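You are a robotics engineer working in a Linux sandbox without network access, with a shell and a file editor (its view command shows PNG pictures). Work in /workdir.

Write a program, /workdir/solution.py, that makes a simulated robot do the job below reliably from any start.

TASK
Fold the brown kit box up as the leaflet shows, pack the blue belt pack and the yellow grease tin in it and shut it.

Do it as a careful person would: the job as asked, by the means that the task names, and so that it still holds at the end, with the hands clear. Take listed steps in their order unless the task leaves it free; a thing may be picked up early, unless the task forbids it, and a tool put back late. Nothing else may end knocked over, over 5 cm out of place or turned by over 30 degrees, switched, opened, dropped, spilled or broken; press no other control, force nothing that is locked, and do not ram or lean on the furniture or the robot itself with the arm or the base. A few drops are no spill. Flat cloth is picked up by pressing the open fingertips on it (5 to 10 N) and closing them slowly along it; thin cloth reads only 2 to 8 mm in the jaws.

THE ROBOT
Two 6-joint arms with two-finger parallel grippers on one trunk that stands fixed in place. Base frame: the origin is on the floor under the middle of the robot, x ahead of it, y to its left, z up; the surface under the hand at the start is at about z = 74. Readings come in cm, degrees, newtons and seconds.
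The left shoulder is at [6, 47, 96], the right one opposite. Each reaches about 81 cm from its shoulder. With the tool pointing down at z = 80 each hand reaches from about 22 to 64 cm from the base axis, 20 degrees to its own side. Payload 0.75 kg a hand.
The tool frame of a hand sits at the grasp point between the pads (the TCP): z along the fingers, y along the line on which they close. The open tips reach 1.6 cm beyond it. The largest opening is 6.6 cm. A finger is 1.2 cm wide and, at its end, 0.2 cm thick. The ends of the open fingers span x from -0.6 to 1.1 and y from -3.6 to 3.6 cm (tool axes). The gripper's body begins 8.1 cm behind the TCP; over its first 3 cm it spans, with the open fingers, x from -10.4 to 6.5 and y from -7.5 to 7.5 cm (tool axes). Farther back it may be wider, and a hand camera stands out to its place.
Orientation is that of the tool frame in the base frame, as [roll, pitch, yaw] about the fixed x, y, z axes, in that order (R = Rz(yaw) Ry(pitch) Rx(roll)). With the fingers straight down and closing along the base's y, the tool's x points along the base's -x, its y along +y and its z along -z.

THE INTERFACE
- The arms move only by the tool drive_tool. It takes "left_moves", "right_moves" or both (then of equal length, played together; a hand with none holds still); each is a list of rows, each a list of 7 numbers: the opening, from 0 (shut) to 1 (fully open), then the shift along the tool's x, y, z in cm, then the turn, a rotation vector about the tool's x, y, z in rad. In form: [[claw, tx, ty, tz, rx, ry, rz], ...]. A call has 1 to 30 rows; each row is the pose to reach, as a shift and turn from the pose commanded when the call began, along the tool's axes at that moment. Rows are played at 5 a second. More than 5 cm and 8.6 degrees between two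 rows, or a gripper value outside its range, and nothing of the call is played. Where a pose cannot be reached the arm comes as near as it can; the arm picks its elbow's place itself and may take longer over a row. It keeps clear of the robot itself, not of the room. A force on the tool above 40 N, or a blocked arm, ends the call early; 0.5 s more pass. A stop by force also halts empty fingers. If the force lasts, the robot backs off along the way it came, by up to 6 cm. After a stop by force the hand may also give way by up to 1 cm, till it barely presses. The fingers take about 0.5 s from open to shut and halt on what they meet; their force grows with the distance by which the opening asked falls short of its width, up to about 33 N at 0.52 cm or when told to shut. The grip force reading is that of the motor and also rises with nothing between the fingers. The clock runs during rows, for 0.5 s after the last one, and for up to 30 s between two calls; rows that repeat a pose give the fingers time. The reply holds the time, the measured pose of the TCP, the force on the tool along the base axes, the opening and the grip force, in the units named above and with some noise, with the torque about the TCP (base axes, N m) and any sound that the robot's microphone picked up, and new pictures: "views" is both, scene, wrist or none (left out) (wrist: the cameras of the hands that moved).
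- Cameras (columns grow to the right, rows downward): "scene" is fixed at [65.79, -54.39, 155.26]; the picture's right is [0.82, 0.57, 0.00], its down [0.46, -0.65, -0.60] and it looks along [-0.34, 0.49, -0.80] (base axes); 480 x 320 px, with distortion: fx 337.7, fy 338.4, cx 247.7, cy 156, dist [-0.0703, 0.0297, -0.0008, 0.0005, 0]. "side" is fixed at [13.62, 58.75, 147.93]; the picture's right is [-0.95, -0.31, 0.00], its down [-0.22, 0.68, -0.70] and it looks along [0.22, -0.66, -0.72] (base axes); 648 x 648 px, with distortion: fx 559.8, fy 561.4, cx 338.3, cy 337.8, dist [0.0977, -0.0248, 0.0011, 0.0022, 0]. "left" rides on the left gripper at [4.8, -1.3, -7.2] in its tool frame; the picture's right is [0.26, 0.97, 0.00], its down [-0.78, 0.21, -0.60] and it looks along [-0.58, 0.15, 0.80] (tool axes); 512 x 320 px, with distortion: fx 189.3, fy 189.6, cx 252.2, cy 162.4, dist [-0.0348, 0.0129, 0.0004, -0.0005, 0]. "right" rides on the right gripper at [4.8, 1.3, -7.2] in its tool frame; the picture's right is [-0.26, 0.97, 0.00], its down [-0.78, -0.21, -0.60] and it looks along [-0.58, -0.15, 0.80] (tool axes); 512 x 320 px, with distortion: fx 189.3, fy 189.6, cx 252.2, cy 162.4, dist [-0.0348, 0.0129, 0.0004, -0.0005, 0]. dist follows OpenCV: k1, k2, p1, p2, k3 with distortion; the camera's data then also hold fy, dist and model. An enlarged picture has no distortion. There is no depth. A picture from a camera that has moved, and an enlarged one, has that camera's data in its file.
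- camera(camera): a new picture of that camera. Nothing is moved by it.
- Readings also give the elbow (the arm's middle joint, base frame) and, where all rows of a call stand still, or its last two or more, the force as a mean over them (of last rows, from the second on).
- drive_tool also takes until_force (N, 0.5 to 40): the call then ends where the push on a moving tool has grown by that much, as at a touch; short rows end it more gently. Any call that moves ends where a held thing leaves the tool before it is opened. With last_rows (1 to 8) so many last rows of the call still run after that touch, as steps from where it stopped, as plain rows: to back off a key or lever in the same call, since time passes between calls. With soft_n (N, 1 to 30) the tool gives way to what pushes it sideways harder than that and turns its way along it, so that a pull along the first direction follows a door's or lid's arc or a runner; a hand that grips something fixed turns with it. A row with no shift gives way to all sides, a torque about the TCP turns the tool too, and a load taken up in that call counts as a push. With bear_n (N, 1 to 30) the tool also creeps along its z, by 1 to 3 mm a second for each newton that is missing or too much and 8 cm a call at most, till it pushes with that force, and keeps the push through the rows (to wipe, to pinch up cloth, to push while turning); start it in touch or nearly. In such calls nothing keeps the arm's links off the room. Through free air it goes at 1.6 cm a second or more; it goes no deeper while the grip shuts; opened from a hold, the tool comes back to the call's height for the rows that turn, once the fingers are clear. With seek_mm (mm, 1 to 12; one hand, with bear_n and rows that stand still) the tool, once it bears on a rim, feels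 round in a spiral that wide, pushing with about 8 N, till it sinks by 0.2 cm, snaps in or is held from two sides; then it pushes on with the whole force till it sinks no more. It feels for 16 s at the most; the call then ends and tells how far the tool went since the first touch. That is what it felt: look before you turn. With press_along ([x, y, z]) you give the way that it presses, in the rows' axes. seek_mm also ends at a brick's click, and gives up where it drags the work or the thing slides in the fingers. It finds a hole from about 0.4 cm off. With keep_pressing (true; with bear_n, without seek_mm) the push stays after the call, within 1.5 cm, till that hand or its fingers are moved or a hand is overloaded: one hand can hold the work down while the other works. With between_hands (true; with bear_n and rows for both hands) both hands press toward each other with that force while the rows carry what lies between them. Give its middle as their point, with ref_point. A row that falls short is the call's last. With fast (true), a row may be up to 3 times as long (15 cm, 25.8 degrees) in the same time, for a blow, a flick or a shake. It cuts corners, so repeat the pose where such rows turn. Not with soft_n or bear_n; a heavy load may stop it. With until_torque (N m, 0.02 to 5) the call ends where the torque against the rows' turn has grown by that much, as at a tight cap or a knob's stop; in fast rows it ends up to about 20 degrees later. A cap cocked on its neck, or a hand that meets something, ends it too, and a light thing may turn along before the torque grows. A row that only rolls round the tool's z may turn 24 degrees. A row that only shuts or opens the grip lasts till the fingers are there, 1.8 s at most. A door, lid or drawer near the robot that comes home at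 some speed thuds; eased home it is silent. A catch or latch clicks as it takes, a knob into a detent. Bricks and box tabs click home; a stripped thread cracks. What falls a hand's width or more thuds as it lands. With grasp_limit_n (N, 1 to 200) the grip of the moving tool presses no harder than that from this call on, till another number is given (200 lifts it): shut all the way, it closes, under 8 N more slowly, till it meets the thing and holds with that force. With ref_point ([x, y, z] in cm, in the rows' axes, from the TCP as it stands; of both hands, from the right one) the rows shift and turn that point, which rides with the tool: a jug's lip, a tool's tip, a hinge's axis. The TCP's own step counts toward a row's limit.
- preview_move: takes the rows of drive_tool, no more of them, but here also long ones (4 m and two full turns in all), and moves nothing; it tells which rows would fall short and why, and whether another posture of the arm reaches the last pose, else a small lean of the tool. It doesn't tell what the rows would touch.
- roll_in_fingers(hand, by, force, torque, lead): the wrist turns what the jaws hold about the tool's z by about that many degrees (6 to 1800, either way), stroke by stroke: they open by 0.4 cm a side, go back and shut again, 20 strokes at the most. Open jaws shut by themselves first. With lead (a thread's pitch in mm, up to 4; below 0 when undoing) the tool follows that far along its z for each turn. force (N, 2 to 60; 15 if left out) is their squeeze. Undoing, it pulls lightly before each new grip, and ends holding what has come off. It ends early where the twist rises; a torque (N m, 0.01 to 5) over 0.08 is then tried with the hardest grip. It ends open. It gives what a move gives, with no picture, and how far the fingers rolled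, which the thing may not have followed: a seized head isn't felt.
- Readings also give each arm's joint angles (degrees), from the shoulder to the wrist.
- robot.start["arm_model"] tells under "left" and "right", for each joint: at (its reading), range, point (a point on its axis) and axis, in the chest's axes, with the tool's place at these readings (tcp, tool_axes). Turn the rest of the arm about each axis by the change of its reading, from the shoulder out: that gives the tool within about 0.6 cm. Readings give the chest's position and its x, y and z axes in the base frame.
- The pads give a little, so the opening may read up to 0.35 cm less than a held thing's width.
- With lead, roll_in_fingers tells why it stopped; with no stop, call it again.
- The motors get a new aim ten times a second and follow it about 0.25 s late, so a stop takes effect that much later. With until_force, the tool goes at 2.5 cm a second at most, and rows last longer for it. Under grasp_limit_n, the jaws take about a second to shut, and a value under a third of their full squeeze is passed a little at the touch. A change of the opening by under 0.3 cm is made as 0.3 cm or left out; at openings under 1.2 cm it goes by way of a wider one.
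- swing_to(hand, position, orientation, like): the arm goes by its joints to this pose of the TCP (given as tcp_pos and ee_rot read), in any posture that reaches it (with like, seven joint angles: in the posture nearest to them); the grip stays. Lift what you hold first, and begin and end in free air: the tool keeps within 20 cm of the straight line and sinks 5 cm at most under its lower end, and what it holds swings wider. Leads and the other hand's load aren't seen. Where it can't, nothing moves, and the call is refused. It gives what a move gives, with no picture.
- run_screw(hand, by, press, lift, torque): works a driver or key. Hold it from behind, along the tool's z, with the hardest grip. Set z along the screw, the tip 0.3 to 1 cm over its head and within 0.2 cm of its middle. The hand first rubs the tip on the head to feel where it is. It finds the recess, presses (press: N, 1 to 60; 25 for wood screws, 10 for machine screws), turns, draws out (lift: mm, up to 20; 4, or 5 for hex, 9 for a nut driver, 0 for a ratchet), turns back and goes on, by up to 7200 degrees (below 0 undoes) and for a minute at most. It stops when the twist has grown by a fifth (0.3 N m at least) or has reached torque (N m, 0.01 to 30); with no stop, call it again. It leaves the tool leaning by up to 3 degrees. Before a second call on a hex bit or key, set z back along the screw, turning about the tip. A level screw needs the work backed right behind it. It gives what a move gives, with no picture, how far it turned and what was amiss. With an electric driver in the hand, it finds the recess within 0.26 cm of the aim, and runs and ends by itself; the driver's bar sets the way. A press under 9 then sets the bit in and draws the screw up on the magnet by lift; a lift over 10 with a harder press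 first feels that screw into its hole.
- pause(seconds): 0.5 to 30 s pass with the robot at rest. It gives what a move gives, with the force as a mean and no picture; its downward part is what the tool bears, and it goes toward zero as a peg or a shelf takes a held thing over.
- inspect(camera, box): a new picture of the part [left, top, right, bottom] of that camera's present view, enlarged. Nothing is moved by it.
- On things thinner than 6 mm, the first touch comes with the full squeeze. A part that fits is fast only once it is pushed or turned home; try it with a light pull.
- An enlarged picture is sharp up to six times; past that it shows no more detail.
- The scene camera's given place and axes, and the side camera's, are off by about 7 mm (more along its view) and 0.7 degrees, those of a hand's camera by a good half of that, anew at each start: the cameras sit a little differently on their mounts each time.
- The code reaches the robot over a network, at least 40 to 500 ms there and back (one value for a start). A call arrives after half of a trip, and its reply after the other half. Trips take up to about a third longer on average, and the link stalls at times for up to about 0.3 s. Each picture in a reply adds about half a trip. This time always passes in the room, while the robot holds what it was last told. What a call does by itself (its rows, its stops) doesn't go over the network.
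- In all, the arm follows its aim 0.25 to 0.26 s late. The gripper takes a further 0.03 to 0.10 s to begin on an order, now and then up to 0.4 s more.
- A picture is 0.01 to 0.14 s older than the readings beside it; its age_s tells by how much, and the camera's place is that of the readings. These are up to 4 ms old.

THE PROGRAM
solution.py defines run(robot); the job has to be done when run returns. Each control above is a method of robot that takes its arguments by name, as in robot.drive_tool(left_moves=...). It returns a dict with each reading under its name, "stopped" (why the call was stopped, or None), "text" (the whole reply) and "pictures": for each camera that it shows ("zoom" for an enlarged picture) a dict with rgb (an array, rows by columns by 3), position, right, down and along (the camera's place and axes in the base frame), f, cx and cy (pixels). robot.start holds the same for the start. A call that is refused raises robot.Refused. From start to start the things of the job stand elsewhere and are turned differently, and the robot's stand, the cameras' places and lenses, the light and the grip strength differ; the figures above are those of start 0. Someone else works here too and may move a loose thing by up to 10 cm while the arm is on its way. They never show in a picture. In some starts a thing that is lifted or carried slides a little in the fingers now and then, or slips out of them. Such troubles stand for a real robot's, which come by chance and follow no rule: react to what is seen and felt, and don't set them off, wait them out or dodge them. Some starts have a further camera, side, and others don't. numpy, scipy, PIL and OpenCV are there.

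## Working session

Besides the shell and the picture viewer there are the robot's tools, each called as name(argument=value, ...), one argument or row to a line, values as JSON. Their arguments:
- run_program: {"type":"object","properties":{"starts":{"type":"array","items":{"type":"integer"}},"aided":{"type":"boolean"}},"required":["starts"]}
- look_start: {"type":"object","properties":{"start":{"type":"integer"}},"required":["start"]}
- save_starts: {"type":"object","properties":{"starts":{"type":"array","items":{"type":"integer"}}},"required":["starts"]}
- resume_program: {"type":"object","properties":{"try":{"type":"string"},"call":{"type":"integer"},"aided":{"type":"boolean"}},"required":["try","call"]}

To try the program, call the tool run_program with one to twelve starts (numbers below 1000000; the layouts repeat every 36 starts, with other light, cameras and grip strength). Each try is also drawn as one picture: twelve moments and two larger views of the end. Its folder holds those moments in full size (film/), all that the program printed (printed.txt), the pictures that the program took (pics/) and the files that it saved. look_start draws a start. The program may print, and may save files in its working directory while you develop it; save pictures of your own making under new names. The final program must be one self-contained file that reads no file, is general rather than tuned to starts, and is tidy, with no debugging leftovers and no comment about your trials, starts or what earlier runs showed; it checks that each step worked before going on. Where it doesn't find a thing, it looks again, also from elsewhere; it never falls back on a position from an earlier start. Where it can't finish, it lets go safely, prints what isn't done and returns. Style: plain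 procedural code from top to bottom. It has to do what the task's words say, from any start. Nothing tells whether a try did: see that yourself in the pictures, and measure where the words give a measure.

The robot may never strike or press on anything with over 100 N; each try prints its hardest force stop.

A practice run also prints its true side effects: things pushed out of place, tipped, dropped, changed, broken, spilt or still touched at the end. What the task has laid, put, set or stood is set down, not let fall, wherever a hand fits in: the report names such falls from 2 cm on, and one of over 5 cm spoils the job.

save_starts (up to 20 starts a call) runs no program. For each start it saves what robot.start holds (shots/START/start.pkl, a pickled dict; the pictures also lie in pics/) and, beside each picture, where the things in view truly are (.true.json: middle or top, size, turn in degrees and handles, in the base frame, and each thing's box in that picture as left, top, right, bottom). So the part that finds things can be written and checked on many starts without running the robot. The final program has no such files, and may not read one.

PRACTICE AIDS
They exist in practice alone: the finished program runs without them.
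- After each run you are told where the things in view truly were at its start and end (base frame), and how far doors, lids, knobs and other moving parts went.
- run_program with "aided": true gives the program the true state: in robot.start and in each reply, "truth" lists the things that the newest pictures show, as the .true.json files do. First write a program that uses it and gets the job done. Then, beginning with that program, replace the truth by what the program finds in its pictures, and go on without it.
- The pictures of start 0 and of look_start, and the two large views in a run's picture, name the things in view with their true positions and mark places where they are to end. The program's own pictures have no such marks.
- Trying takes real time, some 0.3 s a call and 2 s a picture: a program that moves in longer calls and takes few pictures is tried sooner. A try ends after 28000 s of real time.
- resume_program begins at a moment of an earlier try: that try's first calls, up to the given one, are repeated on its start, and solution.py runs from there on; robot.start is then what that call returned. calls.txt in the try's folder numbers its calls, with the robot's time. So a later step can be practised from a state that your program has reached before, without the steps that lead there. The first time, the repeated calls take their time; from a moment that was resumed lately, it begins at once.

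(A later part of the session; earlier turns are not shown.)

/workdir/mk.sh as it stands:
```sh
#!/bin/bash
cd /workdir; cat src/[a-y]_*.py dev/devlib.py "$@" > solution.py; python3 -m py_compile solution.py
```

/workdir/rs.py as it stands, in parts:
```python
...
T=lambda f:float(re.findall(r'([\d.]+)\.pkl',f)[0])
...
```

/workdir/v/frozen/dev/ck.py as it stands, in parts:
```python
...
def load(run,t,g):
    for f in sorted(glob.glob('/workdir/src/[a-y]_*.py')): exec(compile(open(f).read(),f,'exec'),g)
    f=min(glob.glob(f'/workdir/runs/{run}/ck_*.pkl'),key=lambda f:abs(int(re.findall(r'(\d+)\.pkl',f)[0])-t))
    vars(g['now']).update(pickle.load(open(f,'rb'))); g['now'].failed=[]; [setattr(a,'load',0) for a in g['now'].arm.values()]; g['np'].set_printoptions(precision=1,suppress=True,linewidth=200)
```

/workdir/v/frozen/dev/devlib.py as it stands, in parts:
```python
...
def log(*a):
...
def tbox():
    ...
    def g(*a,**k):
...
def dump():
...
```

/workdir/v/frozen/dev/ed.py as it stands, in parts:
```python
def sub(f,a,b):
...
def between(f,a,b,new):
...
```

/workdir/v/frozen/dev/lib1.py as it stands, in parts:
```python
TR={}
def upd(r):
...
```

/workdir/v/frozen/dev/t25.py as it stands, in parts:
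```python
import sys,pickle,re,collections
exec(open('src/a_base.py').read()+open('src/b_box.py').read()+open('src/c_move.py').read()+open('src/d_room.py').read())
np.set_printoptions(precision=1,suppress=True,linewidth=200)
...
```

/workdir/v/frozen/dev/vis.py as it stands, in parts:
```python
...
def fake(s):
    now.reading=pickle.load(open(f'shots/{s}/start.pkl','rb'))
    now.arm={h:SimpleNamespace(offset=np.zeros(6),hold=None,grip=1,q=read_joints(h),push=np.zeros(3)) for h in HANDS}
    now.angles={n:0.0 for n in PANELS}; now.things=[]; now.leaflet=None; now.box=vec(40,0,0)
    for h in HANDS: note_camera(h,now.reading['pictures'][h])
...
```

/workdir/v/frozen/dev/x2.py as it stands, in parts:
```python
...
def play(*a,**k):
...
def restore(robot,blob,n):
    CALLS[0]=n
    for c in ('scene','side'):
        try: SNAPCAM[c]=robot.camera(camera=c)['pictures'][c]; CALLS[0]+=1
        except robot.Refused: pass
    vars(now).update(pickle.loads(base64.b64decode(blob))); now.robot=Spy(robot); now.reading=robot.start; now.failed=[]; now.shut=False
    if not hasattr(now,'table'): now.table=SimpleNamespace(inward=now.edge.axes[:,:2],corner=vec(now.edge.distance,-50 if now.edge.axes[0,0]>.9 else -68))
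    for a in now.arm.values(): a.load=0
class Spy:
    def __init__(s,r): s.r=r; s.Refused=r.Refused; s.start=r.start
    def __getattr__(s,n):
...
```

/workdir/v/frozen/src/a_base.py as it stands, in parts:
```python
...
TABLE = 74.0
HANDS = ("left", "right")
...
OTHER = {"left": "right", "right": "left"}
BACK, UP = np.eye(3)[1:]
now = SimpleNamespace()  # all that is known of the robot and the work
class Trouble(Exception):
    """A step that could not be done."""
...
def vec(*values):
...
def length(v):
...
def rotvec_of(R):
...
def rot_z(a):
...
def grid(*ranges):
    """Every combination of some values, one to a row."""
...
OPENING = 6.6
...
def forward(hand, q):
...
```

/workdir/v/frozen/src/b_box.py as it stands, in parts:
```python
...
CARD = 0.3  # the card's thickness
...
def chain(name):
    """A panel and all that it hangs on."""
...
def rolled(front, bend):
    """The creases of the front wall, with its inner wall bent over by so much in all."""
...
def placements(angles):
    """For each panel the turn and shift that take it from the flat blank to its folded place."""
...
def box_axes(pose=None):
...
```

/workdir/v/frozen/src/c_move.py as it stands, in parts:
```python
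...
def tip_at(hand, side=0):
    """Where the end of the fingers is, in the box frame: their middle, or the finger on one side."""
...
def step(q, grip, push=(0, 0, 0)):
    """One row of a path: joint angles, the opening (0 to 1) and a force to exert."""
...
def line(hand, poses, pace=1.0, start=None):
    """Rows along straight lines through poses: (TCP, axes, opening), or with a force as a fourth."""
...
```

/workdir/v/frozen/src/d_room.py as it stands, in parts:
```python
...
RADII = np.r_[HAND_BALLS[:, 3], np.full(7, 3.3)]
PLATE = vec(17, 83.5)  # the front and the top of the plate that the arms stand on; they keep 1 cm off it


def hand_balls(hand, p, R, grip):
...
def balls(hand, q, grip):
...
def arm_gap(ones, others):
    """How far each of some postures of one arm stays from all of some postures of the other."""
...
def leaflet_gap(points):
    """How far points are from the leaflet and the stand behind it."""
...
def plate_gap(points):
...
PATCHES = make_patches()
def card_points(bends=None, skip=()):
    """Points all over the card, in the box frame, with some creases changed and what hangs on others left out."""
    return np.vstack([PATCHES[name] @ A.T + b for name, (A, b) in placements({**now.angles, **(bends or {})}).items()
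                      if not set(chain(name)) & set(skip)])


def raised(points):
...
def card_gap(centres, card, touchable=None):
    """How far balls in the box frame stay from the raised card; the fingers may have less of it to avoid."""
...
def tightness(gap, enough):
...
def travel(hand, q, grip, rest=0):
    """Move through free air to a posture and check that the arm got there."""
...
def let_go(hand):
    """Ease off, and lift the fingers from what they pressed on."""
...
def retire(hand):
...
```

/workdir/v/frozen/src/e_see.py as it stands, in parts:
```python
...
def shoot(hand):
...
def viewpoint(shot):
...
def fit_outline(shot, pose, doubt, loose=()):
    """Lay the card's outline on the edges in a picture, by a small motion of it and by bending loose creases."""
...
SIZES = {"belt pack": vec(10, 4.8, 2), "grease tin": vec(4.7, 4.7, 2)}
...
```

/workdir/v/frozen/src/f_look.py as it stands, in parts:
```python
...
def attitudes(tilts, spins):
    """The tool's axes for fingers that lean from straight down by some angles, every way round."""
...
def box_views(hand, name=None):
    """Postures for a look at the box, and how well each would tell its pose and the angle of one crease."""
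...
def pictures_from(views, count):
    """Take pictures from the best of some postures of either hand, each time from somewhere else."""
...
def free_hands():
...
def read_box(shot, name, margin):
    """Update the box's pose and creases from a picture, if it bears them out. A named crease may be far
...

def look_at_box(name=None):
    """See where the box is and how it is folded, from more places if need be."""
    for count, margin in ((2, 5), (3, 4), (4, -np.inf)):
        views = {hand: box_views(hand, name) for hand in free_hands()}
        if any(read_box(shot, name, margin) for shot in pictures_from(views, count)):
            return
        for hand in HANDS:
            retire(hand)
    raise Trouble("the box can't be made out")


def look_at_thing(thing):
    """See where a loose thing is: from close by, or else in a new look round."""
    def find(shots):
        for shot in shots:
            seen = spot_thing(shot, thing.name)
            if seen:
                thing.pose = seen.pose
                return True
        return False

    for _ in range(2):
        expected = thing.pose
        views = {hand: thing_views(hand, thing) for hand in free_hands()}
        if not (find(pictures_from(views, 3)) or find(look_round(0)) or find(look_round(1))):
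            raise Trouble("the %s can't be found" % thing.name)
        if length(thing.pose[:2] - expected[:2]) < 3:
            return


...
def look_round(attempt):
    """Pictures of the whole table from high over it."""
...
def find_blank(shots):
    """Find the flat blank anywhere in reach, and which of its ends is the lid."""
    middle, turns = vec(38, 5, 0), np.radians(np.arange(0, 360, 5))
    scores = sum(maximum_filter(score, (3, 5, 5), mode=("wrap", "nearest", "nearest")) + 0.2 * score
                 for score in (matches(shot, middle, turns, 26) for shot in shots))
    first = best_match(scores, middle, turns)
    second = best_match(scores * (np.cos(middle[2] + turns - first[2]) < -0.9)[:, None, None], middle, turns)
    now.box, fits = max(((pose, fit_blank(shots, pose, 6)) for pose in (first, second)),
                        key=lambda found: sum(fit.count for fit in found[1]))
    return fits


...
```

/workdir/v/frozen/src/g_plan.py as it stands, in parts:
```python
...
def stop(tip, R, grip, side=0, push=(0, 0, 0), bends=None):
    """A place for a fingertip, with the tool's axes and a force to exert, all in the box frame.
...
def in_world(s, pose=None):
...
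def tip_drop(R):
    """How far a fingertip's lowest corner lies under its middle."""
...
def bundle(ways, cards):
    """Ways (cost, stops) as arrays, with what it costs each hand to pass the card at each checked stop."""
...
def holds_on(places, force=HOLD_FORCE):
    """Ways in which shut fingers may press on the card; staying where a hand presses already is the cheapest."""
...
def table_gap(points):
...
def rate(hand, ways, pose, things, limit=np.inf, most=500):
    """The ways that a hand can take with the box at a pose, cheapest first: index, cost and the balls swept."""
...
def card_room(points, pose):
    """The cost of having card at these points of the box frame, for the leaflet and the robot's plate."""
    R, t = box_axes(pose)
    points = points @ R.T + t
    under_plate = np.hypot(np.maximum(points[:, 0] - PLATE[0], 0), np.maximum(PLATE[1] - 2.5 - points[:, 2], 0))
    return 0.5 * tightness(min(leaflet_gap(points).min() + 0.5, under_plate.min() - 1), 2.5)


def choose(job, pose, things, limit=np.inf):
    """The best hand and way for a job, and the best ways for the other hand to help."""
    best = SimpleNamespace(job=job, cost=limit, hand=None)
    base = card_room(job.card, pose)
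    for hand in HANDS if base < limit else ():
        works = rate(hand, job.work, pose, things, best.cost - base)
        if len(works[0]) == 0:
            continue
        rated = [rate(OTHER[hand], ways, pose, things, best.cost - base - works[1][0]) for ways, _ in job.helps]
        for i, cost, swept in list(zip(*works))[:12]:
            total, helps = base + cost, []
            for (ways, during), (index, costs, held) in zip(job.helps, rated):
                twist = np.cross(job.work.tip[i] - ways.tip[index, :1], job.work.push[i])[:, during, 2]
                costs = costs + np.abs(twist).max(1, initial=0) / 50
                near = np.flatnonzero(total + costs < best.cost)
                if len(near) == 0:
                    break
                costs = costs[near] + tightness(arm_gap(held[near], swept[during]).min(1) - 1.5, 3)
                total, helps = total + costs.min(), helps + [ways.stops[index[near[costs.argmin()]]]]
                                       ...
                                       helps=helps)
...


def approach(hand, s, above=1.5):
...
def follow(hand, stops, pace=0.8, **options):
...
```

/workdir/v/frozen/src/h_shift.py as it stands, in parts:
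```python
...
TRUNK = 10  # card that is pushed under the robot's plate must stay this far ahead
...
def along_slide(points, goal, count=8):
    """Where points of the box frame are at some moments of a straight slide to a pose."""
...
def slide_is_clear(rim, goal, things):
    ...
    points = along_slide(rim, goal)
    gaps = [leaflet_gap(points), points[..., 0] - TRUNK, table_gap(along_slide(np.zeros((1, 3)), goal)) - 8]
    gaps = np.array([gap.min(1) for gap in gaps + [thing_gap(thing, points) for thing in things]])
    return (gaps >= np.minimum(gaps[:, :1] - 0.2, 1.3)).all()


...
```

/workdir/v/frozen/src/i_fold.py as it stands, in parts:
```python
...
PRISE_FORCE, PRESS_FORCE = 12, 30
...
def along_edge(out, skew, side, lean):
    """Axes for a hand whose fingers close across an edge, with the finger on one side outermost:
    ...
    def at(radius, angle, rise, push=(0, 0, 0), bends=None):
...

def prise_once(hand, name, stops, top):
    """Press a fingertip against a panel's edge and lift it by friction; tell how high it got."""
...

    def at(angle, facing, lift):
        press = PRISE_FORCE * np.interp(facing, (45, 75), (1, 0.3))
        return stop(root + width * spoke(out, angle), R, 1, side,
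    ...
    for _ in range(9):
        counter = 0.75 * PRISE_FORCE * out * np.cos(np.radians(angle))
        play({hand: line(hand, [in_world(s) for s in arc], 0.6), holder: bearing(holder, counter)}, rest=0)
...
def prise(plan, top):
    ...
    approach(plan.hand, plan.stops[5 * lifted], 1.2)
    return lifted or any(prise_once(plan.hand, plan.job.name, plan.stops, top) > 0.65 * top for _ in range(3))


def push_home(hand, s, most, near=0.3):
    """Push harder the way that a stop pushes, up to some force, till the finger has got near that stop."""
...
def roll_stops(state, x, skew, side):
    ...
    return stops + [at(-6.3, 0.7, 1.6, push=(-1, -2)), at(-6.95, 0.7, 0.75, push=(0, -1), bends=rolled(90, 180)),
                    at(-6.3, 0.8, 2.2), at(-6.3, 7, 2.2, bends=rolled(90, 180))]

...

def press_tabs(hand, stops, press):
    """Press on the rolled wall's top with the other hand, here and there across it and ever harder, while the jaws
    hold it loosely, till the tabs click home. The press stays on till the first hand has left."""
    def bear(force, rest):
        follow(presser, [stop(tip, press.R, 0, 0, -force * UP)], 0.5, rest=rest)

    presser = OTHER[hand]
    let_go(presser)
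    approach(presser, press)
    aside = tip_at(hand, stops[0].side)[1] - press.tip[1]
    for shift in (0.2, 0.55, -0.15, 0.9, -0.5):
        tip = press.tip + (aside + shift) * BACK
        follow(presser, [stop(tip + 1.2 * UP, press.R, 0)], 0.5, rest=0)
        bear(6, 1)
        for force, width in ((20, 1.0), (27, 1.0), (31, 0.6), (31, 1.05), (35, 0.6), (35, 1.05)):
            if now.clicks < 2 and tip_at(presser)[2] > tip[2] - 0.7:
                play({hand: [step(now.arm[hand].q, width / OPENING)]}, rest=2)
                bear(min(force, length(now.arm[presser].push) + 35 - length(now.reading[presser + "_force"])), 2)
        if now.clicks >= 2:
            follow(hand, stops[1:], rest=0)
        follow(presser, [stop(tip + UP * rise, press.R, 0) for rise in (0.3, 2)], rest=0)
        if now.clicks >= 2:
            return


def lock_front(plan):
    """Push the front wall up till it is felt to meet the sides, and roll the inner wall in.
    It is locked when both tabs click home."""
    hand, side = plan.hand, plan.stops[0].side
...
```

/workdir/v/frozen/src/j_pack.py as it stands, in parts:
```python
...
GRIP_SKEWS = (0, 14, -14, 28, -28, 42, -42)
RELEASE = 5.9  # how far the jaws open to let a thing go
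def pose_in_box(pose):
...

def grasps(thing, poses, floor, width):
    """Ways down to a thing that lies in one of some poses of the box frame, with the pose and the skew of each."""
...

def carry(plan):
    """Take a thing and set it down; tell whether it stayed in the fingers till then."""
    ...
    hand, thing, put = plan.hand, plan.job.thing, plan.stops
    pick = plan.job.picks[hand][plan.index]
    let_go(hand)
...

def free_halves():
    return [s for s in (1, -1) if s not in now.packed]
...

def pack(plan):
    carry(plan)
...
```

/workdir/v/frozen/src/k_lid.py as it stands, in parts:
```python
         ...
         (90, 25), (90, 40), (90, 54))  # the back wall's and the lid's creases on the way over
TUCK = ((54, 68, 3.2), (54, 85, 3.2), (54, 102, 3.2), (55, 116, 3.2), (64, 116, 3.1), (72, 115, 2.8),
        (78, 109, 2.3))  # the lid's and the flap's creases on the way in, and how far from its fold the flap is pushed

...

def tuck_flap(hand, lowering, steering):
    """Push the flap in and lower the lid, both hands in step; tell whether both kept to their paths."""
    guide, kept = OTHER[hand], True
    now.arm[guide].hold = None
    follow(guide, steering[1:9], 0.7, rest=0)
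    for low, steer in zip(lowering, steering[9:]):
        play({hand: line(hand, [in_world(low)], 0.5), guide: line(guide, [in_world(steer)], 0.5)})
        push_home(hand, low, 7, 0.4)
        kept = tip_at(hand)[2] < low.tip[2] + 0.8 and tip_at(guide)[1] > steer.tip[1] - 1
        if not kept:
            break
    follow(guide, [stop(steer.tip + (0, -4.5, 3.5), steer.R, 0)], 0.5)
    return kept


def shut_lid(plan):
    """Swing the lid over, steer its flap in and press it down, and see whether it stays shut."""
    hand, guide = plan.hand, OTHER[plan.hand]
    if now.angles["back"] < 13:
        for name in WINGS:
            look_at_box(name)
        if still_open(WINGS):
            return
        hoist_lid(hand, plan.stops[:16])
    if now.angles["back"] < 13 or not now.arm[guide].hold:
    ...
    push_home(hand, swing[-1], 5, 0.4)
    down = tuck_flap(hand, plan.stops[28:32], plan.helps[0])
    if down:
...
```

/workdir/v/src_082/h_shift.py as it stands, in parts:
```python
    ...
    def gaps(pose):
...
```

```bash
cd /workdir && cp -r src v/src_086 && cat > v/e1.py <<'P'
exec(open('dev/ed.py').read())
# plate
sub('src/g_plan.py','''    under_plate = np.hypot(np.maximum(points[:, 0] - PLATE[0], 0), np.maximum(PLATE[1] - 2.5 - points[:, 2], 0))
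    return 0.5 * tightness(min(leaflet_gap(points).min() + 0.5, under_plate.min() - 1), 2.5)
''','''    gaps = np.r_[leaflet_gap(points) + 0.5, plate_gap(points[points[:, 2] > TABLE + SLOT])]
    return 0.5 * tightness(gaps.min(), 2.5)
''')
sub('src/d_room.py','''they keep 1 cm off it
''','''they keep 1 cm off it
SLOT = 1.8  # card that is lower than this passes under that plate
''')
sub('src/h_shift.py','''    gaps = [leaflet_gap(points), points[..., 0] - TRUNK, table_gap(along_slide(np.zeros((1, 3)), goal)) - 8]
''','''    gaps = [leaflet_gap(points), points[..., 0] - TRUNK, np.where(rim[:, 2] > SLOT, plate_gap(points), np.inf),
            table_gap(along_slide(np.zeros((1, 3)), goal)) - 8]
''')
# prise
sub('src/i_fold.py','def prise_once(hand, name, stops, top):','def prise_once(hand, name, stops, top, force):')
sub('src/i_fold.py','press = PRISE_FORCE * np.interp','press = force * np.interp')
sub('src/i_fold.py','counter = 0.75 * PRISE_FORCE * out','counter = 0.75 * force * out')
sub('src/i_fold.py','''    return lifted or any(prise_once(plan.hand, plan.job.name, plan.stops, top) > 0.65 * top for _ in range(3))
''','''    return lifted or any(prise_once(plan.hand, plan.job.name, plan.stops, top, PRISE_FORCE + more) > 0.65 * top
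                         for more in (1, 4, 5))
''')
# press
sub('src/i_fold.py','''                    at(-6.3, 0.8, 2.2), at(-6.3, 7, 2.2, bends=rolled(90, 180))]''',
'''                    at(-5.7, 0.8, 3.3), at(-5.7, CARD, 3.3, push=(0, -15)), at(-5.7, 0.8, 3.3),
                    at(-5.7, 7, 3.3, bends=rolled(90, 180))]''')
between('src/i_fold.py','def press_tabs','def lock_front','''def press_tabs(hand, stops, press):
    """Press on the rolled wall's top with the other hand, here and there across it and ever harder, while the jaws
    hold it loosely, till the tabs click home. As that fingertip may stick in a seam, the first hand then holds
    the box down while it is drawn out."""
    def bear(force, rest):
        follow(presser, [stop(tip, press.R, 0, 0, -force * UP)], 0.5, rest=rest)

    presser = OTHER[hand]
    let_go(presser)
    approach(presser, press)
    aside = tip_at(hand, stops[0].side)[1] - press.tip[1]
    for shift in (0.2, 0.55, -0.15, 0.9, -0.5):
        tip = press.tip + (aside + shift) * BACK
        follow(presser, [stop(tip + 1.2 * UP, press.R, 0)], 0.5, rest=0)
        bear(6, 1)
        for force, width in ((20, 1.0), (27, 1.0), (31, 0.6), (31, 1.05), (35, 0.6), (35, 1.05)):
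            if now.clicks < 2 and tip_at(presser)[2] > tip[2] - 0.7:
                play({hand: [step(now.arm[hand].q, width / OPENING)]}, rest=2)
                bear(min(force, length(now.arm[presser].push) + 35 - length(now.reading[presser + "_force"])), 2)
        if now.clicks >= 2:
            bear(10, 0)
            follow(hand, stops[1:3])
        follow(presser, [stop(tip + rise * (UP - press.R[:, 2]), press.R, 0) for rise in (0.15, 1.6)], 0.6)
        if now.clicks >= 2:
            return follow(hand, stops[3:], rest=0)


''')
# lid
sub('src/k_lid.py','''(55, 116, 3.2), (64, 116, 3.1), (72, 115, 2.8),
        (78, 109, 2.3))''','''(55, 120, 3.2), (64, 127, 3.1), (72, 128, 2.8),
        (78, 113, 2.3))''')
between('src/k_lid.py','def tuck_flap','def shut_lid','''def tuck_flap(hand, lowering, steering):
    """Push the flap in and lower the lid, both hands in step; tell whether both kept to their paths.
    If the flap's edge lands on the front wall, the lid goes up again and the flap is pushed farther in."""
    guide = OTHER[hand]
    now.arm[guide].hold = None
    follow(guide, steering[1:4], 0.7, rest=0)
    for farther in (0, 0.7, 1.4):
        pushes = [stop(s.tip + farther * BACK, s.R, 0, 0, s.push) for s in steering[6:]]
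        follow(guide, steering[4:6] + pushes[:3], 0.7, rest=0)
        for low, push in zip(lowering[1:], pushes[3:]):
            play({hand: line(hand, [in_world(low)], 0.5), guide: line(guide, [in_world(push)], 0.5)})
            push_home(guide, push, 5, 0.4)
            push_home(hand, low, 6, 0.4)
            kept = tip_at(hand)[2] < low.tip[2] + 0.8 and tip_at(guide)[1] > push.tip[1] - 1.2
            if not kept:
                break
        follow(guide, [stop(push.tip + (0, -4.5, 3.5), push.R, 0)], 0.5)
        if kept:
            return True
        follow(hand, lowering[:1], 0.5)
    return False


''')
sub('src/k_lid.py','tuck_flap(hand, plan.stops[28:32], plan.helps[0])','tuck_flap(hand, plan.stops[27:32], plan.helps[0])')
# wide search
between('src/f_look.py','def look_at_box','def look_at_thing','''def look_at_box(name=None):
    """See where the box is and how it is folded: from more places if need be, and at last all over the table."""
    for count, margin, lost in ((2, 5, False), (3, 4, False), (4, -np.inf, False), (3, -np.inf, True)):
        if lost:
            find_blank(list(look_round(0)))
        views = {hand: box_views(hand, name) for hand in free_hands()}
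        if any(read_box(shot, name, margin) for shot in pictures_from(views, count)):
            return
        for hand in HANDS:
            retire(hand)
    raise Trouble("the box can't be made out")


''')
sub('src/f_look.py','"""Find the flat blank anywhere in reach, and which of its ends is the lid."""','"""Find the blank anywhere in reach, and which of its ends is the lid."""')
# packed things
sub('src/d_room.py','''    """Points all over the card, in the box frame, with some creases changed and what hangs on others left out."""
    return np.vstack([PATCHES[name] @ A.T + b for name, (A, b) in placements({**now.angles, **(bends or {})}).items()
                      if not set(chain(name)) & set(skip)])''','''    """Points all over the card and what is packed in it, in the box frame, with some creases changed and what
    hangs on others left out."""
    return np.vstack([PATCHES[name] @ A.T + b for name, (A, b) in placements({**now.angles, **(bends or {})}).items()
                      if not set(chain(name)) & set(skip)] + now.packed)''')
between('src/j_pack.py','def grasps','def carry(plan)','''def grasps(thing, poses, floor, width, card):
    """Ways down to a thing that lies in one of some poses of the box frame, with the pose and the skew of each."""
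    def stops(x, y, heading, skew):
        R = along_edge(rot_z(heading)[:, 1], skew, 1, 0)
        tip = vec(x, y, floor + tip_drop(R)) + 0.9 * R[:, 2] * (1, 1, 0)
        return [stop(tip + UP * height, R, width / OPENING, bends={}) for height in (8.5 - floor, 0.3)]

    headings = np.radians(np.arange(0, 360, 180 if thing.size[0] > OPENING else 20))
    options = list(product(poses, headings, GRIP_SKEWS))
    ways = bundle([(abs(skew) / 80, stops(x, y, yaw + heading, skew)) for (x, y, yaw), heading, skew in options],
                  [(raised(card),)] * 2)
    ways.poses, _, ways.skews = zip(*options)
    return ways


def carry_job(thing, targets, floor):
    """Ways to take a thing, wherever the box may be by then, and ways to set it down in one of some poses."""
    card, others = card_points(), [other for other in now.things if other is not thing]
    picks = grasps(thing, [pose_in_box(thing.pose)], 0, OPENING, card[:0])
    picks.rated = {hand: rate(hand, picks, now.box, others) for hand in HANDS}
    puts = grasps(thing, targets, floor, RELEASE, card)
    return SimpleNamespace(name=thing.name, thing=thing, picks=picks, puts=puts, helps=[], card=card[::3], tree=raised(card))


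def match_grasps(job, pose):
    """To stay level, a thing has to be taken and set down with the same skew: pair each way of setting it down
    with the best such way of taking it, with the box at a pose."""
    R, t = box_axes(pose)
    job.work = SimpleNamespace(**{**vars(job.puts), "costs": {}, "picks": {}})
    for hand, (index, costs, swept) in job.picks.rated.items():
        costs = 0.5 * costs + tightness(card_gap((swept - t) @ R, job.tree).min(1, initial=9) - 0.5, 2)
        cheapest = {job.picks.skews[index[k]]: (costs[k], job.picks.stops[index[k]]) for k in np.argsort(-costs)}
        extra, job.work.picks[hand] = zip(*(cheapest.get(skew, (np.inf, None)) for skew in job.puts.skews))
        job.work.costs[hand] = job.puts.costs[hand] + extra


''')
sub('src/j_pack.py','pick = plan.job.picks[hand][plan.index]','pick = plan.job.work.picks[hand][plan.index]')
sub('src/g_plan.py','''    base = card_room(job.card, pose)
''','''    base = card_room(job.card, pose)
    if job.name in SIZES:
        match_grasps(job, pose)
''')
between('src/j_pack.py','def free_halves','def pack(plan)','''def top_of(thing, pose):
    """Points over a thing's top, as it lies in the box in some pose."""
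    spots = grid(*(np.linspace(-side / 2, side / 2, int(side) + 2) for side in thing.size[:2]), (CARD + thing.size[2],))
    if thing.size[0] < OPENING:
        spots = spots[length(spots[:, :2]) < thing.size[0] / 2 + 0.15]
    return spots @ rot_z(pose[2]).T + (*pose[:2], 0)


def pack_job(name, state):
    """A thing goes into the left or the right half of the box, as far as can be from what is there already."""
    def gap(pose):
        return min([cdist(top_of(thing, pose), top).min() for top in now.packed] + [1.5])

    thing = next(thing for thing in now.things if thing.name == name)
    poses = [vec(x, 0.4, np.pi / 2) for x in (3.6, -3.6) + (5, -5) * len(now.packed)]
    return carry_job(thing, [pose for pose in poses if gap(pose) == max(map(gap, poses))], CARD)


def check_packed(thing):
    """Look at a thing; it is packed if it lies in the box, clear of where the wings and the flap go."""
    look_at_thing(thing)
    top = top_of(thing, pose_in_box(thing.pose))
    if np.abs(top[:, 0]).max() < 8.6 and np.abs(top[:, 1] - 0.7).max() < 7:
        now.packed.append(top)
        now.things = [other for other in now.things if other is not thing]


''')
P
python3 v/e1.py; grep -n "now.packed" src/*.py dev/*.py | cut -c1-140
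python3 - <<'P'
exec(open('/workdir/dev/ed.py').read())
sub('/workdir/dev/x2.py',"    for a in now.arm.values(): a.load=0\n","    for a in now.arm.values(): a.load=0\n    now.packed=[p if np.ndim(p) else grid((2*p,5*p),(-4,0,4),(2.3,)) for p in now.packed]\n")
sub('/workdir/dev/ck.py',"g['now'].failed=[];","g['now'].failed=[]; g['now'].packed=[p if g['np'].ndim(p) else g['grid']((2*p,5*p),(-4,0,4),(2.3,)) for p in g['now'].packed];")
sub('/workdir/dev/vis.py',"now.things=[];","now.things=[]; now.packed=[];")
P
cat > dev/y92.py <<'P'
def exp():
    def t(tag):
        upd(now.robot.camera(camera='scene')); log(tag,TR['brown kit box']['centre'],tbox(),tip_at('right'),tip_at('left'),now.reading['left_force'],now.reading['right_force'])
    t('start')
    now.box=now.box+(0,-1,0)
    best=None
    R0=forward('right',now.arm['right'].q)[1]; press_R=box_axes()[0].T@R0; tip=tip_at('right')
    ways=bundle(holds_on(grid((-4,),(-5.5,)),15),[(raised(card_points()),)])
    index,costs,swept=rate('left',ways,now.box,now.things)
    costs=costs+tightness(arm_gap(swept,balls('right',now.arm['right'].q,0)).min(1)-1.5,3)
    s=ways.stops[index[costs.argmin()]][0]
    approach('left',s,4); follow('left',[stop(s.tip+1.5*UP,s.R,0)]); t('near')
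    follow('left',[stop(s.tip,s.R,0)]); t('touch')
    for f in (4,8,15):
        follow('left',[stop(s.tip,s.R,0,0,-f*UP)],rest=2); t('F%d'%f)
    follow('right',[stop(tip+1*(UP-press_R[:,2]),press_R,0)],0.6); t('out')
    follow('left',[stop(s.tip+7*UP,s.R,0)]); t('free')
P
./rs.py 083_start36 909 dev/y92.py
```

```text
src/d_room.py:75:                      if not set(chain(name)) & set(skip)] + now.packed)
src/j_pack.py:121:        return min([cdist(top_of(thing, pose), top).min() for top in now.packed] + [1.5])
src/j_pack.py:124:    poses = [vec(x, 0.4, np.pi / 2) for x in (3.6, -3.6) + (5, -5) * len(now.packed)]
src/j_pack.py:133:        now.packed.append(top)
src/l_run.py:90:    now.box, now.leaflet, now.things, now.packed = np.zeros(3), None, [], []
dev/pl.py:6:    fake(s); l=L[s]; now.box=vec(*l['box']); now.packed=[]; now.failed=[]; now.locked=[]
dev/t22.py:7:    fake(s); l=L[s]; now.box=vec(*l['box']); now.packed=[]
dev/y3.py:5:    now.box, now.leaflet, now.things, now.packed, now.locked, now.clicks = vec(90,0,0), None, [], [], [], 0
call 313 [['313', '909.7', 's', 'camera']] runs/083_start36/ck_313_909.pkl
```

resume_program(
  try="083_start36",
  call=313,
  aided=true,
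)

```text
start 36: the program ran to its end; ended at 933 s after 18 calls; force stops 0; side effects: kit box roll is still touched; picture: runs/087_start36/film.png
truly, at the start (base frame, cm): brown kit box middle [44.4, 8.2, 74.1], turned 176.0 degrees; blue belt pack middle [38.4, -34.8, 75.0], turned -54.0 degrees; brown kit box inside top [44.4, 8.1, 74.3], turned 176.0 degrees; yellow grease tin middle [24.2, -13.7, 75.0], turned -62.0 degrees; brown kit box right side middle [32.6, 9.1, 74.1], turned to -0.0 degrees (shut 90.0, open 0.0); brown kit box right back ear middle [31.9, -1.2, 74.1], turned to 0.0 degrees (shut 90.0, open 0.0); brown kit box back wall middle [43.7, -2.1, 74.1], turned to -0.0 degrees (shut 90.0, open 0.0); brown kit box right front ear middle [33.4, 19.3, 74.1], turned to -0.0 degrees (shut 90.0, open 0.0); brown kit box front wall middle [45.1, 18.5, 74.1], turned to -0.0 degrees (shut 90.0, open 0.0); brown kit box right lid wing middle [32.3, -11.4, 74.1], turned to 0.0 degrees (shut 90.0, open 0.0); brown kit box wall top middle [45.3, 21.5, 74.1], turned to -0.0 degrees (shut 90.0, open 0.0); brown kit box lid middle [43.0, -11.8, 74.1], turned to 0.0 degrees (shut 90.0, open 0.0); brown kit box left side middle [56.2, 7.4, 74.1], turned to -0.0 degrees (shut 90.0, open 0.0); brown kit box inner wall middle [45.6, 24.4, 74.1], turned to -0.0 degrees (shut 90.0, open 0.0); brown kit box left back ear middle [55.5, -2.8, 74.1], turned to 0.0 degrees (shut 90.0, open 0.0); brown kit box lid flap middle [42.3, -21.2, 74.1], turned to 0.0 degrees (shut 90.0, open 0.0)
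truly, at the end (base frame, cm): brown kit box middle [41.2, 0.7, 76.7], turned -163.0 degrees; blue belt pack middle [46.9, -39.1, 75.0], turned -1.0 degrees; brown kit box inside top [41.3, 0.5, 76.8], turned -163.0 degrees; yellow grease tin middle [31.3, -40.8, 75.0], turned -94.0 degrees; brown kit box wall top middle [39.9, 7.7, 82.3], turned to 94.1 degrees (shut 90.0, open 0.0); brown kit box inner wall middle [39.6, 7.3, 79.7], turned to 85.1 degrees (shut 90.0, open 0.0); brown kit box front wall middle [39.4, 8.0, 79.8], turned to 89.5 degrees (shut 90.0, open 0.0); brown kit box right side middle [33.0, -2.0, 80.7], turned to 90.9 degrees (shut 90.0, open 0.0); brown kit box left side middle [50.2, 3.4, 78.0], turned to 91.2 degrees (shut 90.0, open 0.0); brown kit box left back ear middle [49.5, -4.4, 77.9], turned to 91.6 degrees (shut 90.0, open 0.0); brown kit box right back ear middle [37.8, -7.9, 79.8], turned to 94.2 degrees (shut 90.0, open 0.0); brown kit box back wall middle [44.2, -9.2, 76.2], turned to 1.6 degrees (shut 90.0, open 0.0); brown kit box lid middle [47.1, -18.5, 76.0], turned to 1.2 degrees (shut 90.0, open 0.0); leaflet middle [70.3, 7.6, 87.3], turned -88.0 degrees; brown kit box left lid wing middle [57.3, -15.7, 74.5], turned to 1.9 degrees (shut 90.0, open 0.0); brown kit box right lid wing middle [37.0, -22.0, 77.6], turned to 0.1 degrees (shut 90.0, open 0.0)
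truly, parts that move: brown kit box right side turns from 90 (shut) to 0 (open) degrees: -0 at the start, -0 to 90.9 on the way, 90.9 at the end; brown kit box right back ear turns from 90 (shut) to 0 (open) degrees: 0 at the start, 0 to 94.2 on the way, 94.2 at the end; brown kit box back wall turns from 90 (shut) to 0 (open) degrees: -0 at the start, -0 to 2.4 on the way, 1.6 at the end; brown kit box right front ear turns from 90 (shut) to 0 (open) degrees: -0 at the start, -0 to -0 on the way, -0 at the end; brown kit box front wall turns from 90 (shut) to 0 (open) degrees: -0 at the start, -0 to 89.5 on the way, 89.5 at the end; brown kit box right lid wing turns from 90 (shut) to 0 (open) degrees: 0 at the start, 0 to 0.1 on the way, 0.1 at the end; brown kit box wall top turns from 90 (shut) to 0 (open) degrees: -0 at the start, -0 to 94.1 on the way, 94.1 at the end; brown kit box lid turns from 90 (shut) to 0 (open) degrees: 0 at the start, 0 to 1.2 on the way, 1.2 at the end
```

```bash
cd /workdir; cat runs/087_start36/log.txt | cut -c1-220; (python3 dev/sim.py 0 12 33 9 11 18 > v/s4.txt 2>&1 &)
```

```text
  910 start [42.1, 0.5, 75.9] ([42.1, 0.5], -168.0, 4) [ 6.7  -6.47  7.97] [-12.25  -6.48  17.5 ] [-1.4, 0.2, -2.5] [1.0, 2.9, -3.5]
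  916 near [41.7, 0.3, 75.8] ([41.7, 0.3], -166.0, 9) [ 6.49 -7.53  8.17] [-3.92 -5.4   1.92] [-1.7, 0.8, 2.8] [1.0, 2.5, -3.4]
  919 touch [41.7, 0.4, 75.8] ([41.7, 0.4], -166.0, 10) [ 6.54 -7.58  8.17] [-4.04 -5.14  1.12] [0.4, 0.7, 6.5] [1.1, 0.9, -5.0]
  921 F4 [41.6, 0.4, 75.8] ([41.7, 0.4], -166.0, 10) [ 6.55 -7.57  8.16] [-4.04 -5.11  1.07] [4.1, -4.3, 11.4] [0.6, 1.1, -5.4]
  923 F8 [41.6, 0.4, 75.7] ([41.6, 0.4], -166.0, 10) [ 6.56 -7.56  8.15] [-4.03 -5.07  1.03] [0.2, -0.8, 13.7] [1.0, 2.2, -5.8]
  926 F15 [41.6, 0.4, 75.7] ([41.6, 0.4], -166.0, 10) [ 6.64 -7.57  8.13] [-3.99 -5.09  0.98] [-1.3, -0.8, 20.7] [0.6, 3.3, -6.3]
  928 out [41.4, 0.0, 75.6] ([41.4, 0.0], -164.0, 9) [ 7.25 -6.89  7.96] [-3.55 -4.88  0.91] [-1.5, -1.2, 22.0] [6.7, 14.4, -15.0]
  932 free [41.2, 0.7, 76.7] ([41.2, 0.7], -163.0, 9) [ 7.35 -7.19  9.43] [-3.79 -5.37  7.22] [0.2, 0.5, -4.3] [1.0, 6.1, -4.1]
  932 END LS=91 RS=91 LB=92 RB=94 FW=90 WT=94 IW=85 BW=2 LID=1 LW=2 [([46.9, -39.1, 75.0], -1.0, 0), ([31.3, -40.8, 75.0], -94.0, 0)]
```

```bash
cd /workdir && cat > dev/y93.py <<'P'
def exp():
    global VIEWING
    VIEWING=attitudes((10,30,42,52),10); rng=np.random.default_rng(1); out=[]
    for hand in HANDS:
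        q,merits=box_views(hand); log(hand,len(q),merits.max()); q=q[merits>merits.max()-2.2]; log(len(q),np.degrees(q.min(0)),np.degrees(q.max(0)))
        chosen=[now.arm[hand].q]; w=(2,2,2,1.3,1.5,0.7)
        for _ in range(30): chosen.append(q[cdist(q*w,np.array(chosen)*w).min(1).argmax()])
        left=chosen[1:]
        while left:
            travel(hand,left.pop(np.argmin(length(np.array(left)-now.arm[hand].q))),1,rest=3)
            shot=shoot(hand); f=fit_outline(shot,now.box,(2,2,1.5,3,3,3))
            log(np.degrees(shot.q).round(),f.count,'%.2f'%f.share,f.origin-box_axes()[1],np.degrees(rotvec_of(f.axes@box_axes()[0].T)))
            eye,axes=viewpoint(shot)
            out.append(dict(hand=hand,q=shot.q,drift=now.arm[hand].drift,eye=eye,axes=axes,origin=f.origin,faxes=f.axes,info=f.information,count=f.count,share=f.share))
        retire(hand)
    pickle.dump((out,now.box,{h:(now.arm[h].offset,now.arm[h].camera.error,now.arm[h].camera.at,now.arm[h].camera.axes) for h in HANDS},tbox()),open('cal.pkl','wb'))
P
./rs.py 083_start36 133 dev/y93.py
```

```text
call 54 [['54', '132.7', 's', 'drive_tool']] runs/083_start36/ck_54_133.pkl
```

resume_program(
  try="083_start36",
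  call=54,
  aided=true,
)

```text
start 36: the program ran to its end; ended at 429 s after 127 calls; force stops 0; side effects: none; picture: runs/088_start36/film.png
truly, at the start (base frame, cm): brown kit box middle [44.4, 8.2, 74.1], turned 176.0 degrees; blue belt pack middle [38.4, -34.8, 75.0], turned -54.0 degrees; brown kit box inside top [44.4, 8.1, 74.3], turned 176.0 degrees; yellow grease tin middle [24.2, -13.7, 75.0], turned -62.0 degrees; brown kit box right side middle [32.6, 9.1, 74.1], turned to -0.0 degrees (shut 90.0, open 0.0); brown kit box right back ear middle [31.9, -1.2, 74.1], turned to 0.0 degrees (shut 90.0, open 0.0); brown kit box back wall middle [43.7, -2.1, 74.1], turned to -0.0 degrees (shut 90.0, open 0.0); brown kit box right front ear middle [33.4, 19.3, 74.1], turned to -0.0 degrees (shut 90.0, open 0.0); brown kit box front wall middle [45.1, 18.5, 74.1], turned to -0.0 degrees (shut 90.0, open 0.0); brown kit box right lid wing middle [32.3, -11.4, 74.1], turned to 0.0 degrees (shut 90.0, open 0.0); brown kit box wall top middle [45.3, 21.5, 74.1], turned to -0.0 degrees (shut 90.0, open 0.0); brown kit box lid middle [43.0, -11.8, 74.1], turned to 0.0 degrees (shut 90.0, open 0.0); brown kit box left side middle [56.2, 7.4, 74.1], turned to -0.0 degrees (shut 90.0, open 0.0); brown kit box inner wall middle [45.6, 24.4, 74.1], turned to -0.0 degrees (shut 90.0, open 0.0); brown kit box left back ear middle [55.5, -2.8, 74.1], turned to 0.0 degrees (shut 90.0, open 0.0); brown kit box lid flap middle [42.3, -21.2, 74.1], turned to 0.0 degrees (shut 90.0, open 0.0)
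truly, at the end (base frame, cm): brown kit box middle [44.4, 8.2, 74.1], turned 176.0 degrees; blue belt pack middle [38.4, -34.8, 75.0], turned -54.0 degrees; brown kit box inside top [44.4, 8.1, 74.3], turned 176.0 degrees; yellow grease tin middle [24.2, -13.7, 75.0], turned -62.0 degrees; brown kit box right front ear middle [33.4, 19.3, 74.1], turned to -0.0 degrees (shut 90.0, open 0.0); brown kit box inner wall middle [45.6, 24.4, 74.1], turned to -0.0 degrees (shut 90.0, open 0.0); brown kit box wall top middle [45.3, 21.5, 74.1], turned to -0.0 degrees (shut 90.0, open 0.0); brown kit box lid flap middle [42.3, -21.2, 74.1], turned to 0.0 degrees (shut 90.0, open 0.0); brown kit box front wall middle [45.1, 18.5, 74.1], turned to -0.0 degrees (shut 90.0, open 0.0); brown kit box right lid wing middle [32.3, -11.4, 74.1], turned to 0.0 degrees (shut 90.0, open 0.0); brown kit box right side middle [32.6, 9.1, 74.1], turned to -0.0 degrees (shut 90.0, open 0.0); brown kit box lid middle [43.0, -11.8, 74.1], turned to 0.0 degrees (shut 90.0, open 0.0); brown kit box left front ear middle [56.9, 17.6, 74.1], turned to -0.0 degrees (shut 90.0, open 0.0); brown kit box left lid wing middle [53.7, -12.9, 74.1], turned to 0.0 degrees (shut 90.0, open 0.0); brown kit box right back ear middle [31.9, -1.2, 74.1], turned to 0.0 degrees (shut 90.0, open 0.0)
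truly, parts that move: brown kit box right side turns from 90 (shut) to 0 (open) degrees: -0 at the start, -0 to -0 on the way, -0 at the end; brown kit box right back ear turns from 90 (shut) to 0 (open) degrees: 0 at the start, 0 to 0 on the way, 0 at the end; brown kit box back wall turns from 90 (shut) to 0 (open) degrees: -0 at the start, -0 to -0 on the way, -0 at the end; brown kit box right front ear turns from 90 (shut) to 0 (open) degrees: -0 at the start, -0 to -0 on the way, -0 at the end; brown kit box front wall turns from 90 (shut) to 0 (open) degrees: -0 at the start, -0 to -0 on the way, -0 at the end; brown kit box right lid wing turns from 90 (shut) to 0 (open) degrees: 0 at the start, 0 to 0 on the way, 0 at the end; brown kit box wall top turns from 90 (shut) to 0 (open) degrees: -0 at the start, -0 to -0 on the way, -0 at the end; brown kit box lid turns from 90 (shut) to 0 (open) degrees: 0 at the start, 0 to 0 on the way, 0 at the end
```

```bash
cd /workdir; cat runs/088_start36/log.txt | cut -c7-140 | tr -s ' '; cat v/s4.txt
```

```text
left 11434 3.688267527041136
5069 [ 12.19 -17.72 30.01 -128.25 18.01 -167.91] [ 77.98 62.17 144.14 113.91 118.96 167.73]
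[ 52. 9. 88. -27. 74. 56.] 87 0.95 [-0.13 0.07 -0.04] [-0.45 0.17 -0.18]
[51. 30. 75. 7. 31. 12.] 81 0.94 [-0.16 0.07 0.06] [0.3 0.33 0.11]
[63. 44. 32. -7. 73. 26.] 105 0.95 [-0.12 0.06 0.13] [ 0.24 -0.28 0.31]
[ 36. 32. 62. -8. 111. -3.] 97 0.95 [-0.13 -0.06 -0.13] [-0.11 0.28 0.02]
[ 73. 41. 64. -50. 72. -21.] 107 0.96 [-0.25 -0.08 0.14] [ 0.23 -0.04 0.39]
[ 44. 15. 106. -65. 25. -11.] 86 0.95 [-0.22 0.06 0.13] [ 0.5 -0.08 0.21]
[ 48. -4. 144. -123. 16. -47.] 215 0.96 [-0.02 -0.14 0.17] [-0.17 0.17 -0.06]
[ 70. 12. 103. -54. 65. -122.] 145 0.97 [-0.03 -0.21 0.24] [-0.06 0.83 0.07]
[ 43. 40. 73. -51. 29. -135.] 70 0.91 [-0.13 0.19 -0.22] [-0.22 -1.52 0.15]
[ 42. 50. 40. 3. 57. -103.] 115 0.96 [-0.07 0.17 0.03] [ 0.33 -0.05 -0.08]
[ 78. 61. 32. -48. 84. -136.] 170 0.96 [-0.01 -0.16 0.23] [-0.07 0.46 0.06]
[ 54. 22. 70. -2. 93. -163.] 93 0.95 [0.21 0.07 0.02] [-1.02 1.11 0.35]
[ 32. 31. 80. 32. 29. -168.] 159 0.95 [-0.17 0.05 -0.08] [ 0.12 0.01 -0.25]
[ 46. -17. 129. 17. 24. -145.] 153 0.96 [ 0.07 0.07 -0.07] [0.06 0.26 0.06]
[ 48. -7. 139. -59. 27. -154.] 67 0.91 [-0.2 -0.14 -0.04] [ 0. -0.59 -0.26]
[ 44. 14. 100. 11. 71. -67.] 132 0.96 [0.05 0.11 0.11] [0.02 0.58 0.01]
[ 18. 18. 106. 67. 54. -20.] 109 0.96 [-0.46 0.05 0.14] [0.13 0.08 0.09]
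[35. 40. 71. 56. 78. 19.] 126 0.96 [-0.02 -0.07 -0.06] [-0.01 0.29 -0.12]
[ 17. 50. 33. 45. 105. 25.] 173 0.96 [-0.18 0.13 -0.08] [-0.26 0.11 -0.08]
[ 21. 17. 83. 30. 92. 127.] 65 0.93 [-0.19 0.01 -0.28] [ 0.52 -0.68 -0.48]
[ 54. 36. 69. 32. 56. 149.] 98 0.95 [ 0.21 -0.15 0.18] [ 0.18 -0.15 -0.25]
[ 42. 60. 32. 54. 69. 139.] 130 0.96 [ 0.13 -0.07 -0.12] [-0.27 -0.17 -0.31]
[ 48. 62. 30. -19. 37. 167.] 72 0.94 [-0.06 -0.01 0.19] [ 0.36 -0.25 0.3 ]
[ 66. 27. 88. -38. 34. 164.] 150 0.94 [-0.02 -0.14 0.21] [0.11 0.24 0.16]
[ 40. -19. 134. -13. 21. 160.] 127 0.96 [-0.04 0. 0.03] [0.37 0.71 0.27]
[ 25. 25. 95. 67. 19. 151.] 127 0.96 [-0.2 -0.13 -0.1 ] [ 0.09 0.1 -0.42]
[ 41. -8. 128. 69. 23. 95.] 206 0.97 [-0.02 -0.1 0.04] [-0.1 0.47 -0.11]
[ 28. -3. 141. 116. 16. -6.] 116 0.95 [-0.23 -0.22 0.13] [-0.18 0.47 -0.1 ]
[ 19. 45. 32. 47. 108. -149.] 138 0.97 [ 0.02 0.21 -0.15] [-0.29 0.13 0.1 ]
[ 70. 48. 46. -36. 101. 137.] 109 0.96 [-0.02 0.04 -0.01] [-0.29 -0.06 -0.02]
right 9564 3.529274741129415
4494 [ 16.03 -12.39 30.05 -114.46 18.02 -167.91] [ 76.59 62.58 139.37 109.06 119. 167.81]
[ 37. 7. 113. 8. 21. 28.] 97 0.95 [-0.3 -0.08 -0.1 ] [ 0.45 -0.37 0.68]
[ 30. 19. 112. 49. 75. 40.] 116 0.96 [-0.09 0.11 0.07] [0.01 0.2 0.16]
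[26. 35. 66. 43. 50. 76.] 66 0.93 [-0.26 0.16 -0.02] [-2.11 -0.17 0.21]
[ 48. 26. 96. 62. 21. 136.] 155 0.96 [-0.13 0.14 0.05] [ 0.26 -0.13 0.35]
[ 46. -12. 123. 4. 41. 150.] 109 0.96 [0.05 0. 0.01] [-0. 0.67 -0.06]
[ 40. 19. 78. 3. 79. 148.] 104 0.95 [ 0.04 -0.08 -0.22] [-0.41 0.46 -0.1 ]
[ 31. 43. 37. 4. 97. 142.] 120 0.95 [-0.12 -0.23 -0.14] [-0.15 -0.29 0.1 ]
[ 60. 61. 32. 30. 46. 154.] 78 0.94 [-0. 0.31 0.16] [-0.46 -0.34 0.48]
[ 60. 37. 61. -18. 32. 141.] 161 0.94 [-0.13 0.17 -0.09] [-0.64 -0.29 -0.47]
[ 74. 48. 50. -57. 82. 156.] 74 0.94 [0.09 0.13 0.02] [-0. 1.34 -0.7 ]
[ 61. 17. 99. -62. 30. 106.] 84 0.93 [ 0.1 0.1 -0.05] [ 0.12 0.01 -0.19]
[60. 39. 43. -6. 70. 25.] 106 0.95 [-0.13 0.1 -0.08] [-0.33 -0.16 -0.29]
[ 68. 58. 34. -53. 111. -10.] 131 0.96 [-0.33 0.08 0.09] [0.44 0.27 0.45]
[ 69. 28. 74. -40. 103. -73.] 167 0.97 [-0.11 0.09 0.12] [ 0.46 0.95 -0.08]
[ 51. 23. 93. -53. 50. -28.] 131 0.89 [-0.12 -0.1 -0.01] [ 0.27 -0.07 0.21]
[ 59. -10. 121. -25. 20. -68.] 109 0.96 [ 0.15 0.19 -0.16] [ 0.56 0.19 -0.16]
[ 64. 3. 133. -100. 27. -30.] 163 0.95 [0.04 0.2 0.36] [0.34 0.88 0.06]
[ 62. 16. 111. -82. 26. -159.] 118 0.96 [0.1 0.17 0.11] [ 0.17 0.42 -0.26]
[ 46. 43. 67. -57. 37. -134.] 79 0.94 [ 0. -0.08 0.21] [ 0.08 0.33 -0.06]
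[ 34. 20. 90. -14. 19. -138.] 91 0.88 [-0.15 -0.3 -0.17] [-0.68 -0.28 0.21]
[ 50. 11. 89. 2. 74. -166.] 106 0.95 [ 0.12 -0.04 0.24] [ 0.68 0.37 -0.22]
[ 22. 33. 60. 48. 90. -159.] 118 0.96 [-0.11 -0.27 -0.23] [-0.08 -0.23 0.17]
[ 66. 61. 32. 2. 37. -153.] 48 0.83 [-0.14 0.19 0.12] [-0.83 -1. -0.36]
[ 45. 49. 33. -34. 97. -138.] 145 0.97 [-0.08 -0.13 -0.1 ] [-0.32 -0.14 0.2 ]
[ 44. 48. 42. 36. 79. -68.] 88 0.95 [-0.19 0.26 -0.16] [-0.48 -0.3 -0.01]
[ 53. 26. 82. 32. 44. -38.] 102 0.95 [-0.15 0.51 -0.14] [-0.45 -0.35 -0.49]
[ 41. 27. 76. 36. 113. -27.] 75 0.94 [-0. -0.07 -0.07] [ 0.36 0.37 -0.09]
[ 21. 50. 39. 46. 108. 31.] 188 0.97 [-0.25 -0.24 -0.32] [-0.31 -0.47 0.2 ]
[ 36. 3. 135. 95. 29. 21.] 132 0.96 [-0.04 0.23 0.15] [-0.12 0.51 0.04]
[ 43. 3. 121. 67. 24. -160.] 107 0.96 [-0.09 0.29 -0. ] [ 0.26 -0. 0.24]
END [([38.4, -34.8, 75.0], -54.0, 0), ([24.2, -13.7, 75.0], -62.0, 0)]
12 ok   max2.3  85s (34,7,-30) s+R:2.3 T(39,10,-29) s-L:2.1 e-+L:1.0 T(37,7,1) e++L:0.9 e--R:1.1 T(33,-1,-12) e+-R:0.9 topR:-0.1 T(42,1,-10) frontR:1.9 T(48,-0,71) w+L:1.0 T(50,3,53) flapL:2.2 T(51,1,79) w-R:2.0 T(44,-3,34) INbR:1.4 INgR:1.2 T(44,8,-7) lidL:0.9
33 ok   max3.2  46s (44,14,6) D(41,4,38) D(40,2,43) s+L:1.2 s-R:2.2 e++L:0.8 e--R:1.3 T(38,2,-23) e-+L:0.7 e+-R:1.4 topR:-0.2 frontR:2.0 T(43,-10,15) w+L:1.4 flapL:1.6 T(47,-8,5) w-R:3.2 INbR:1.6 T(39,-9,3) INgR:1.6 T(39,2,-13) lidL:0.9
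 9 ok   max2.2  95s (36,12,47) s+L:1.5 T(39,3,29) s-R:2.1 e--R:0.2 e++L:1.1 T(39,4,10) e-+L:1.0 T(33,-2,-11) e+-R:1.0 T(35,2,-6) topR:1.8 T(39,-1,5) frontR:2.2 T(51,6,88) w+L:1.0 T(60,8,110) w-R:1.7 flapR:1.9 T(40,-4,153) INbR:1.6 INgR:1.3 T(46,-8,185) lidR:0.8
11 FAIL max1.8  55s (28,11,14) s+L:1.8 !!there is no room to work on the side
```

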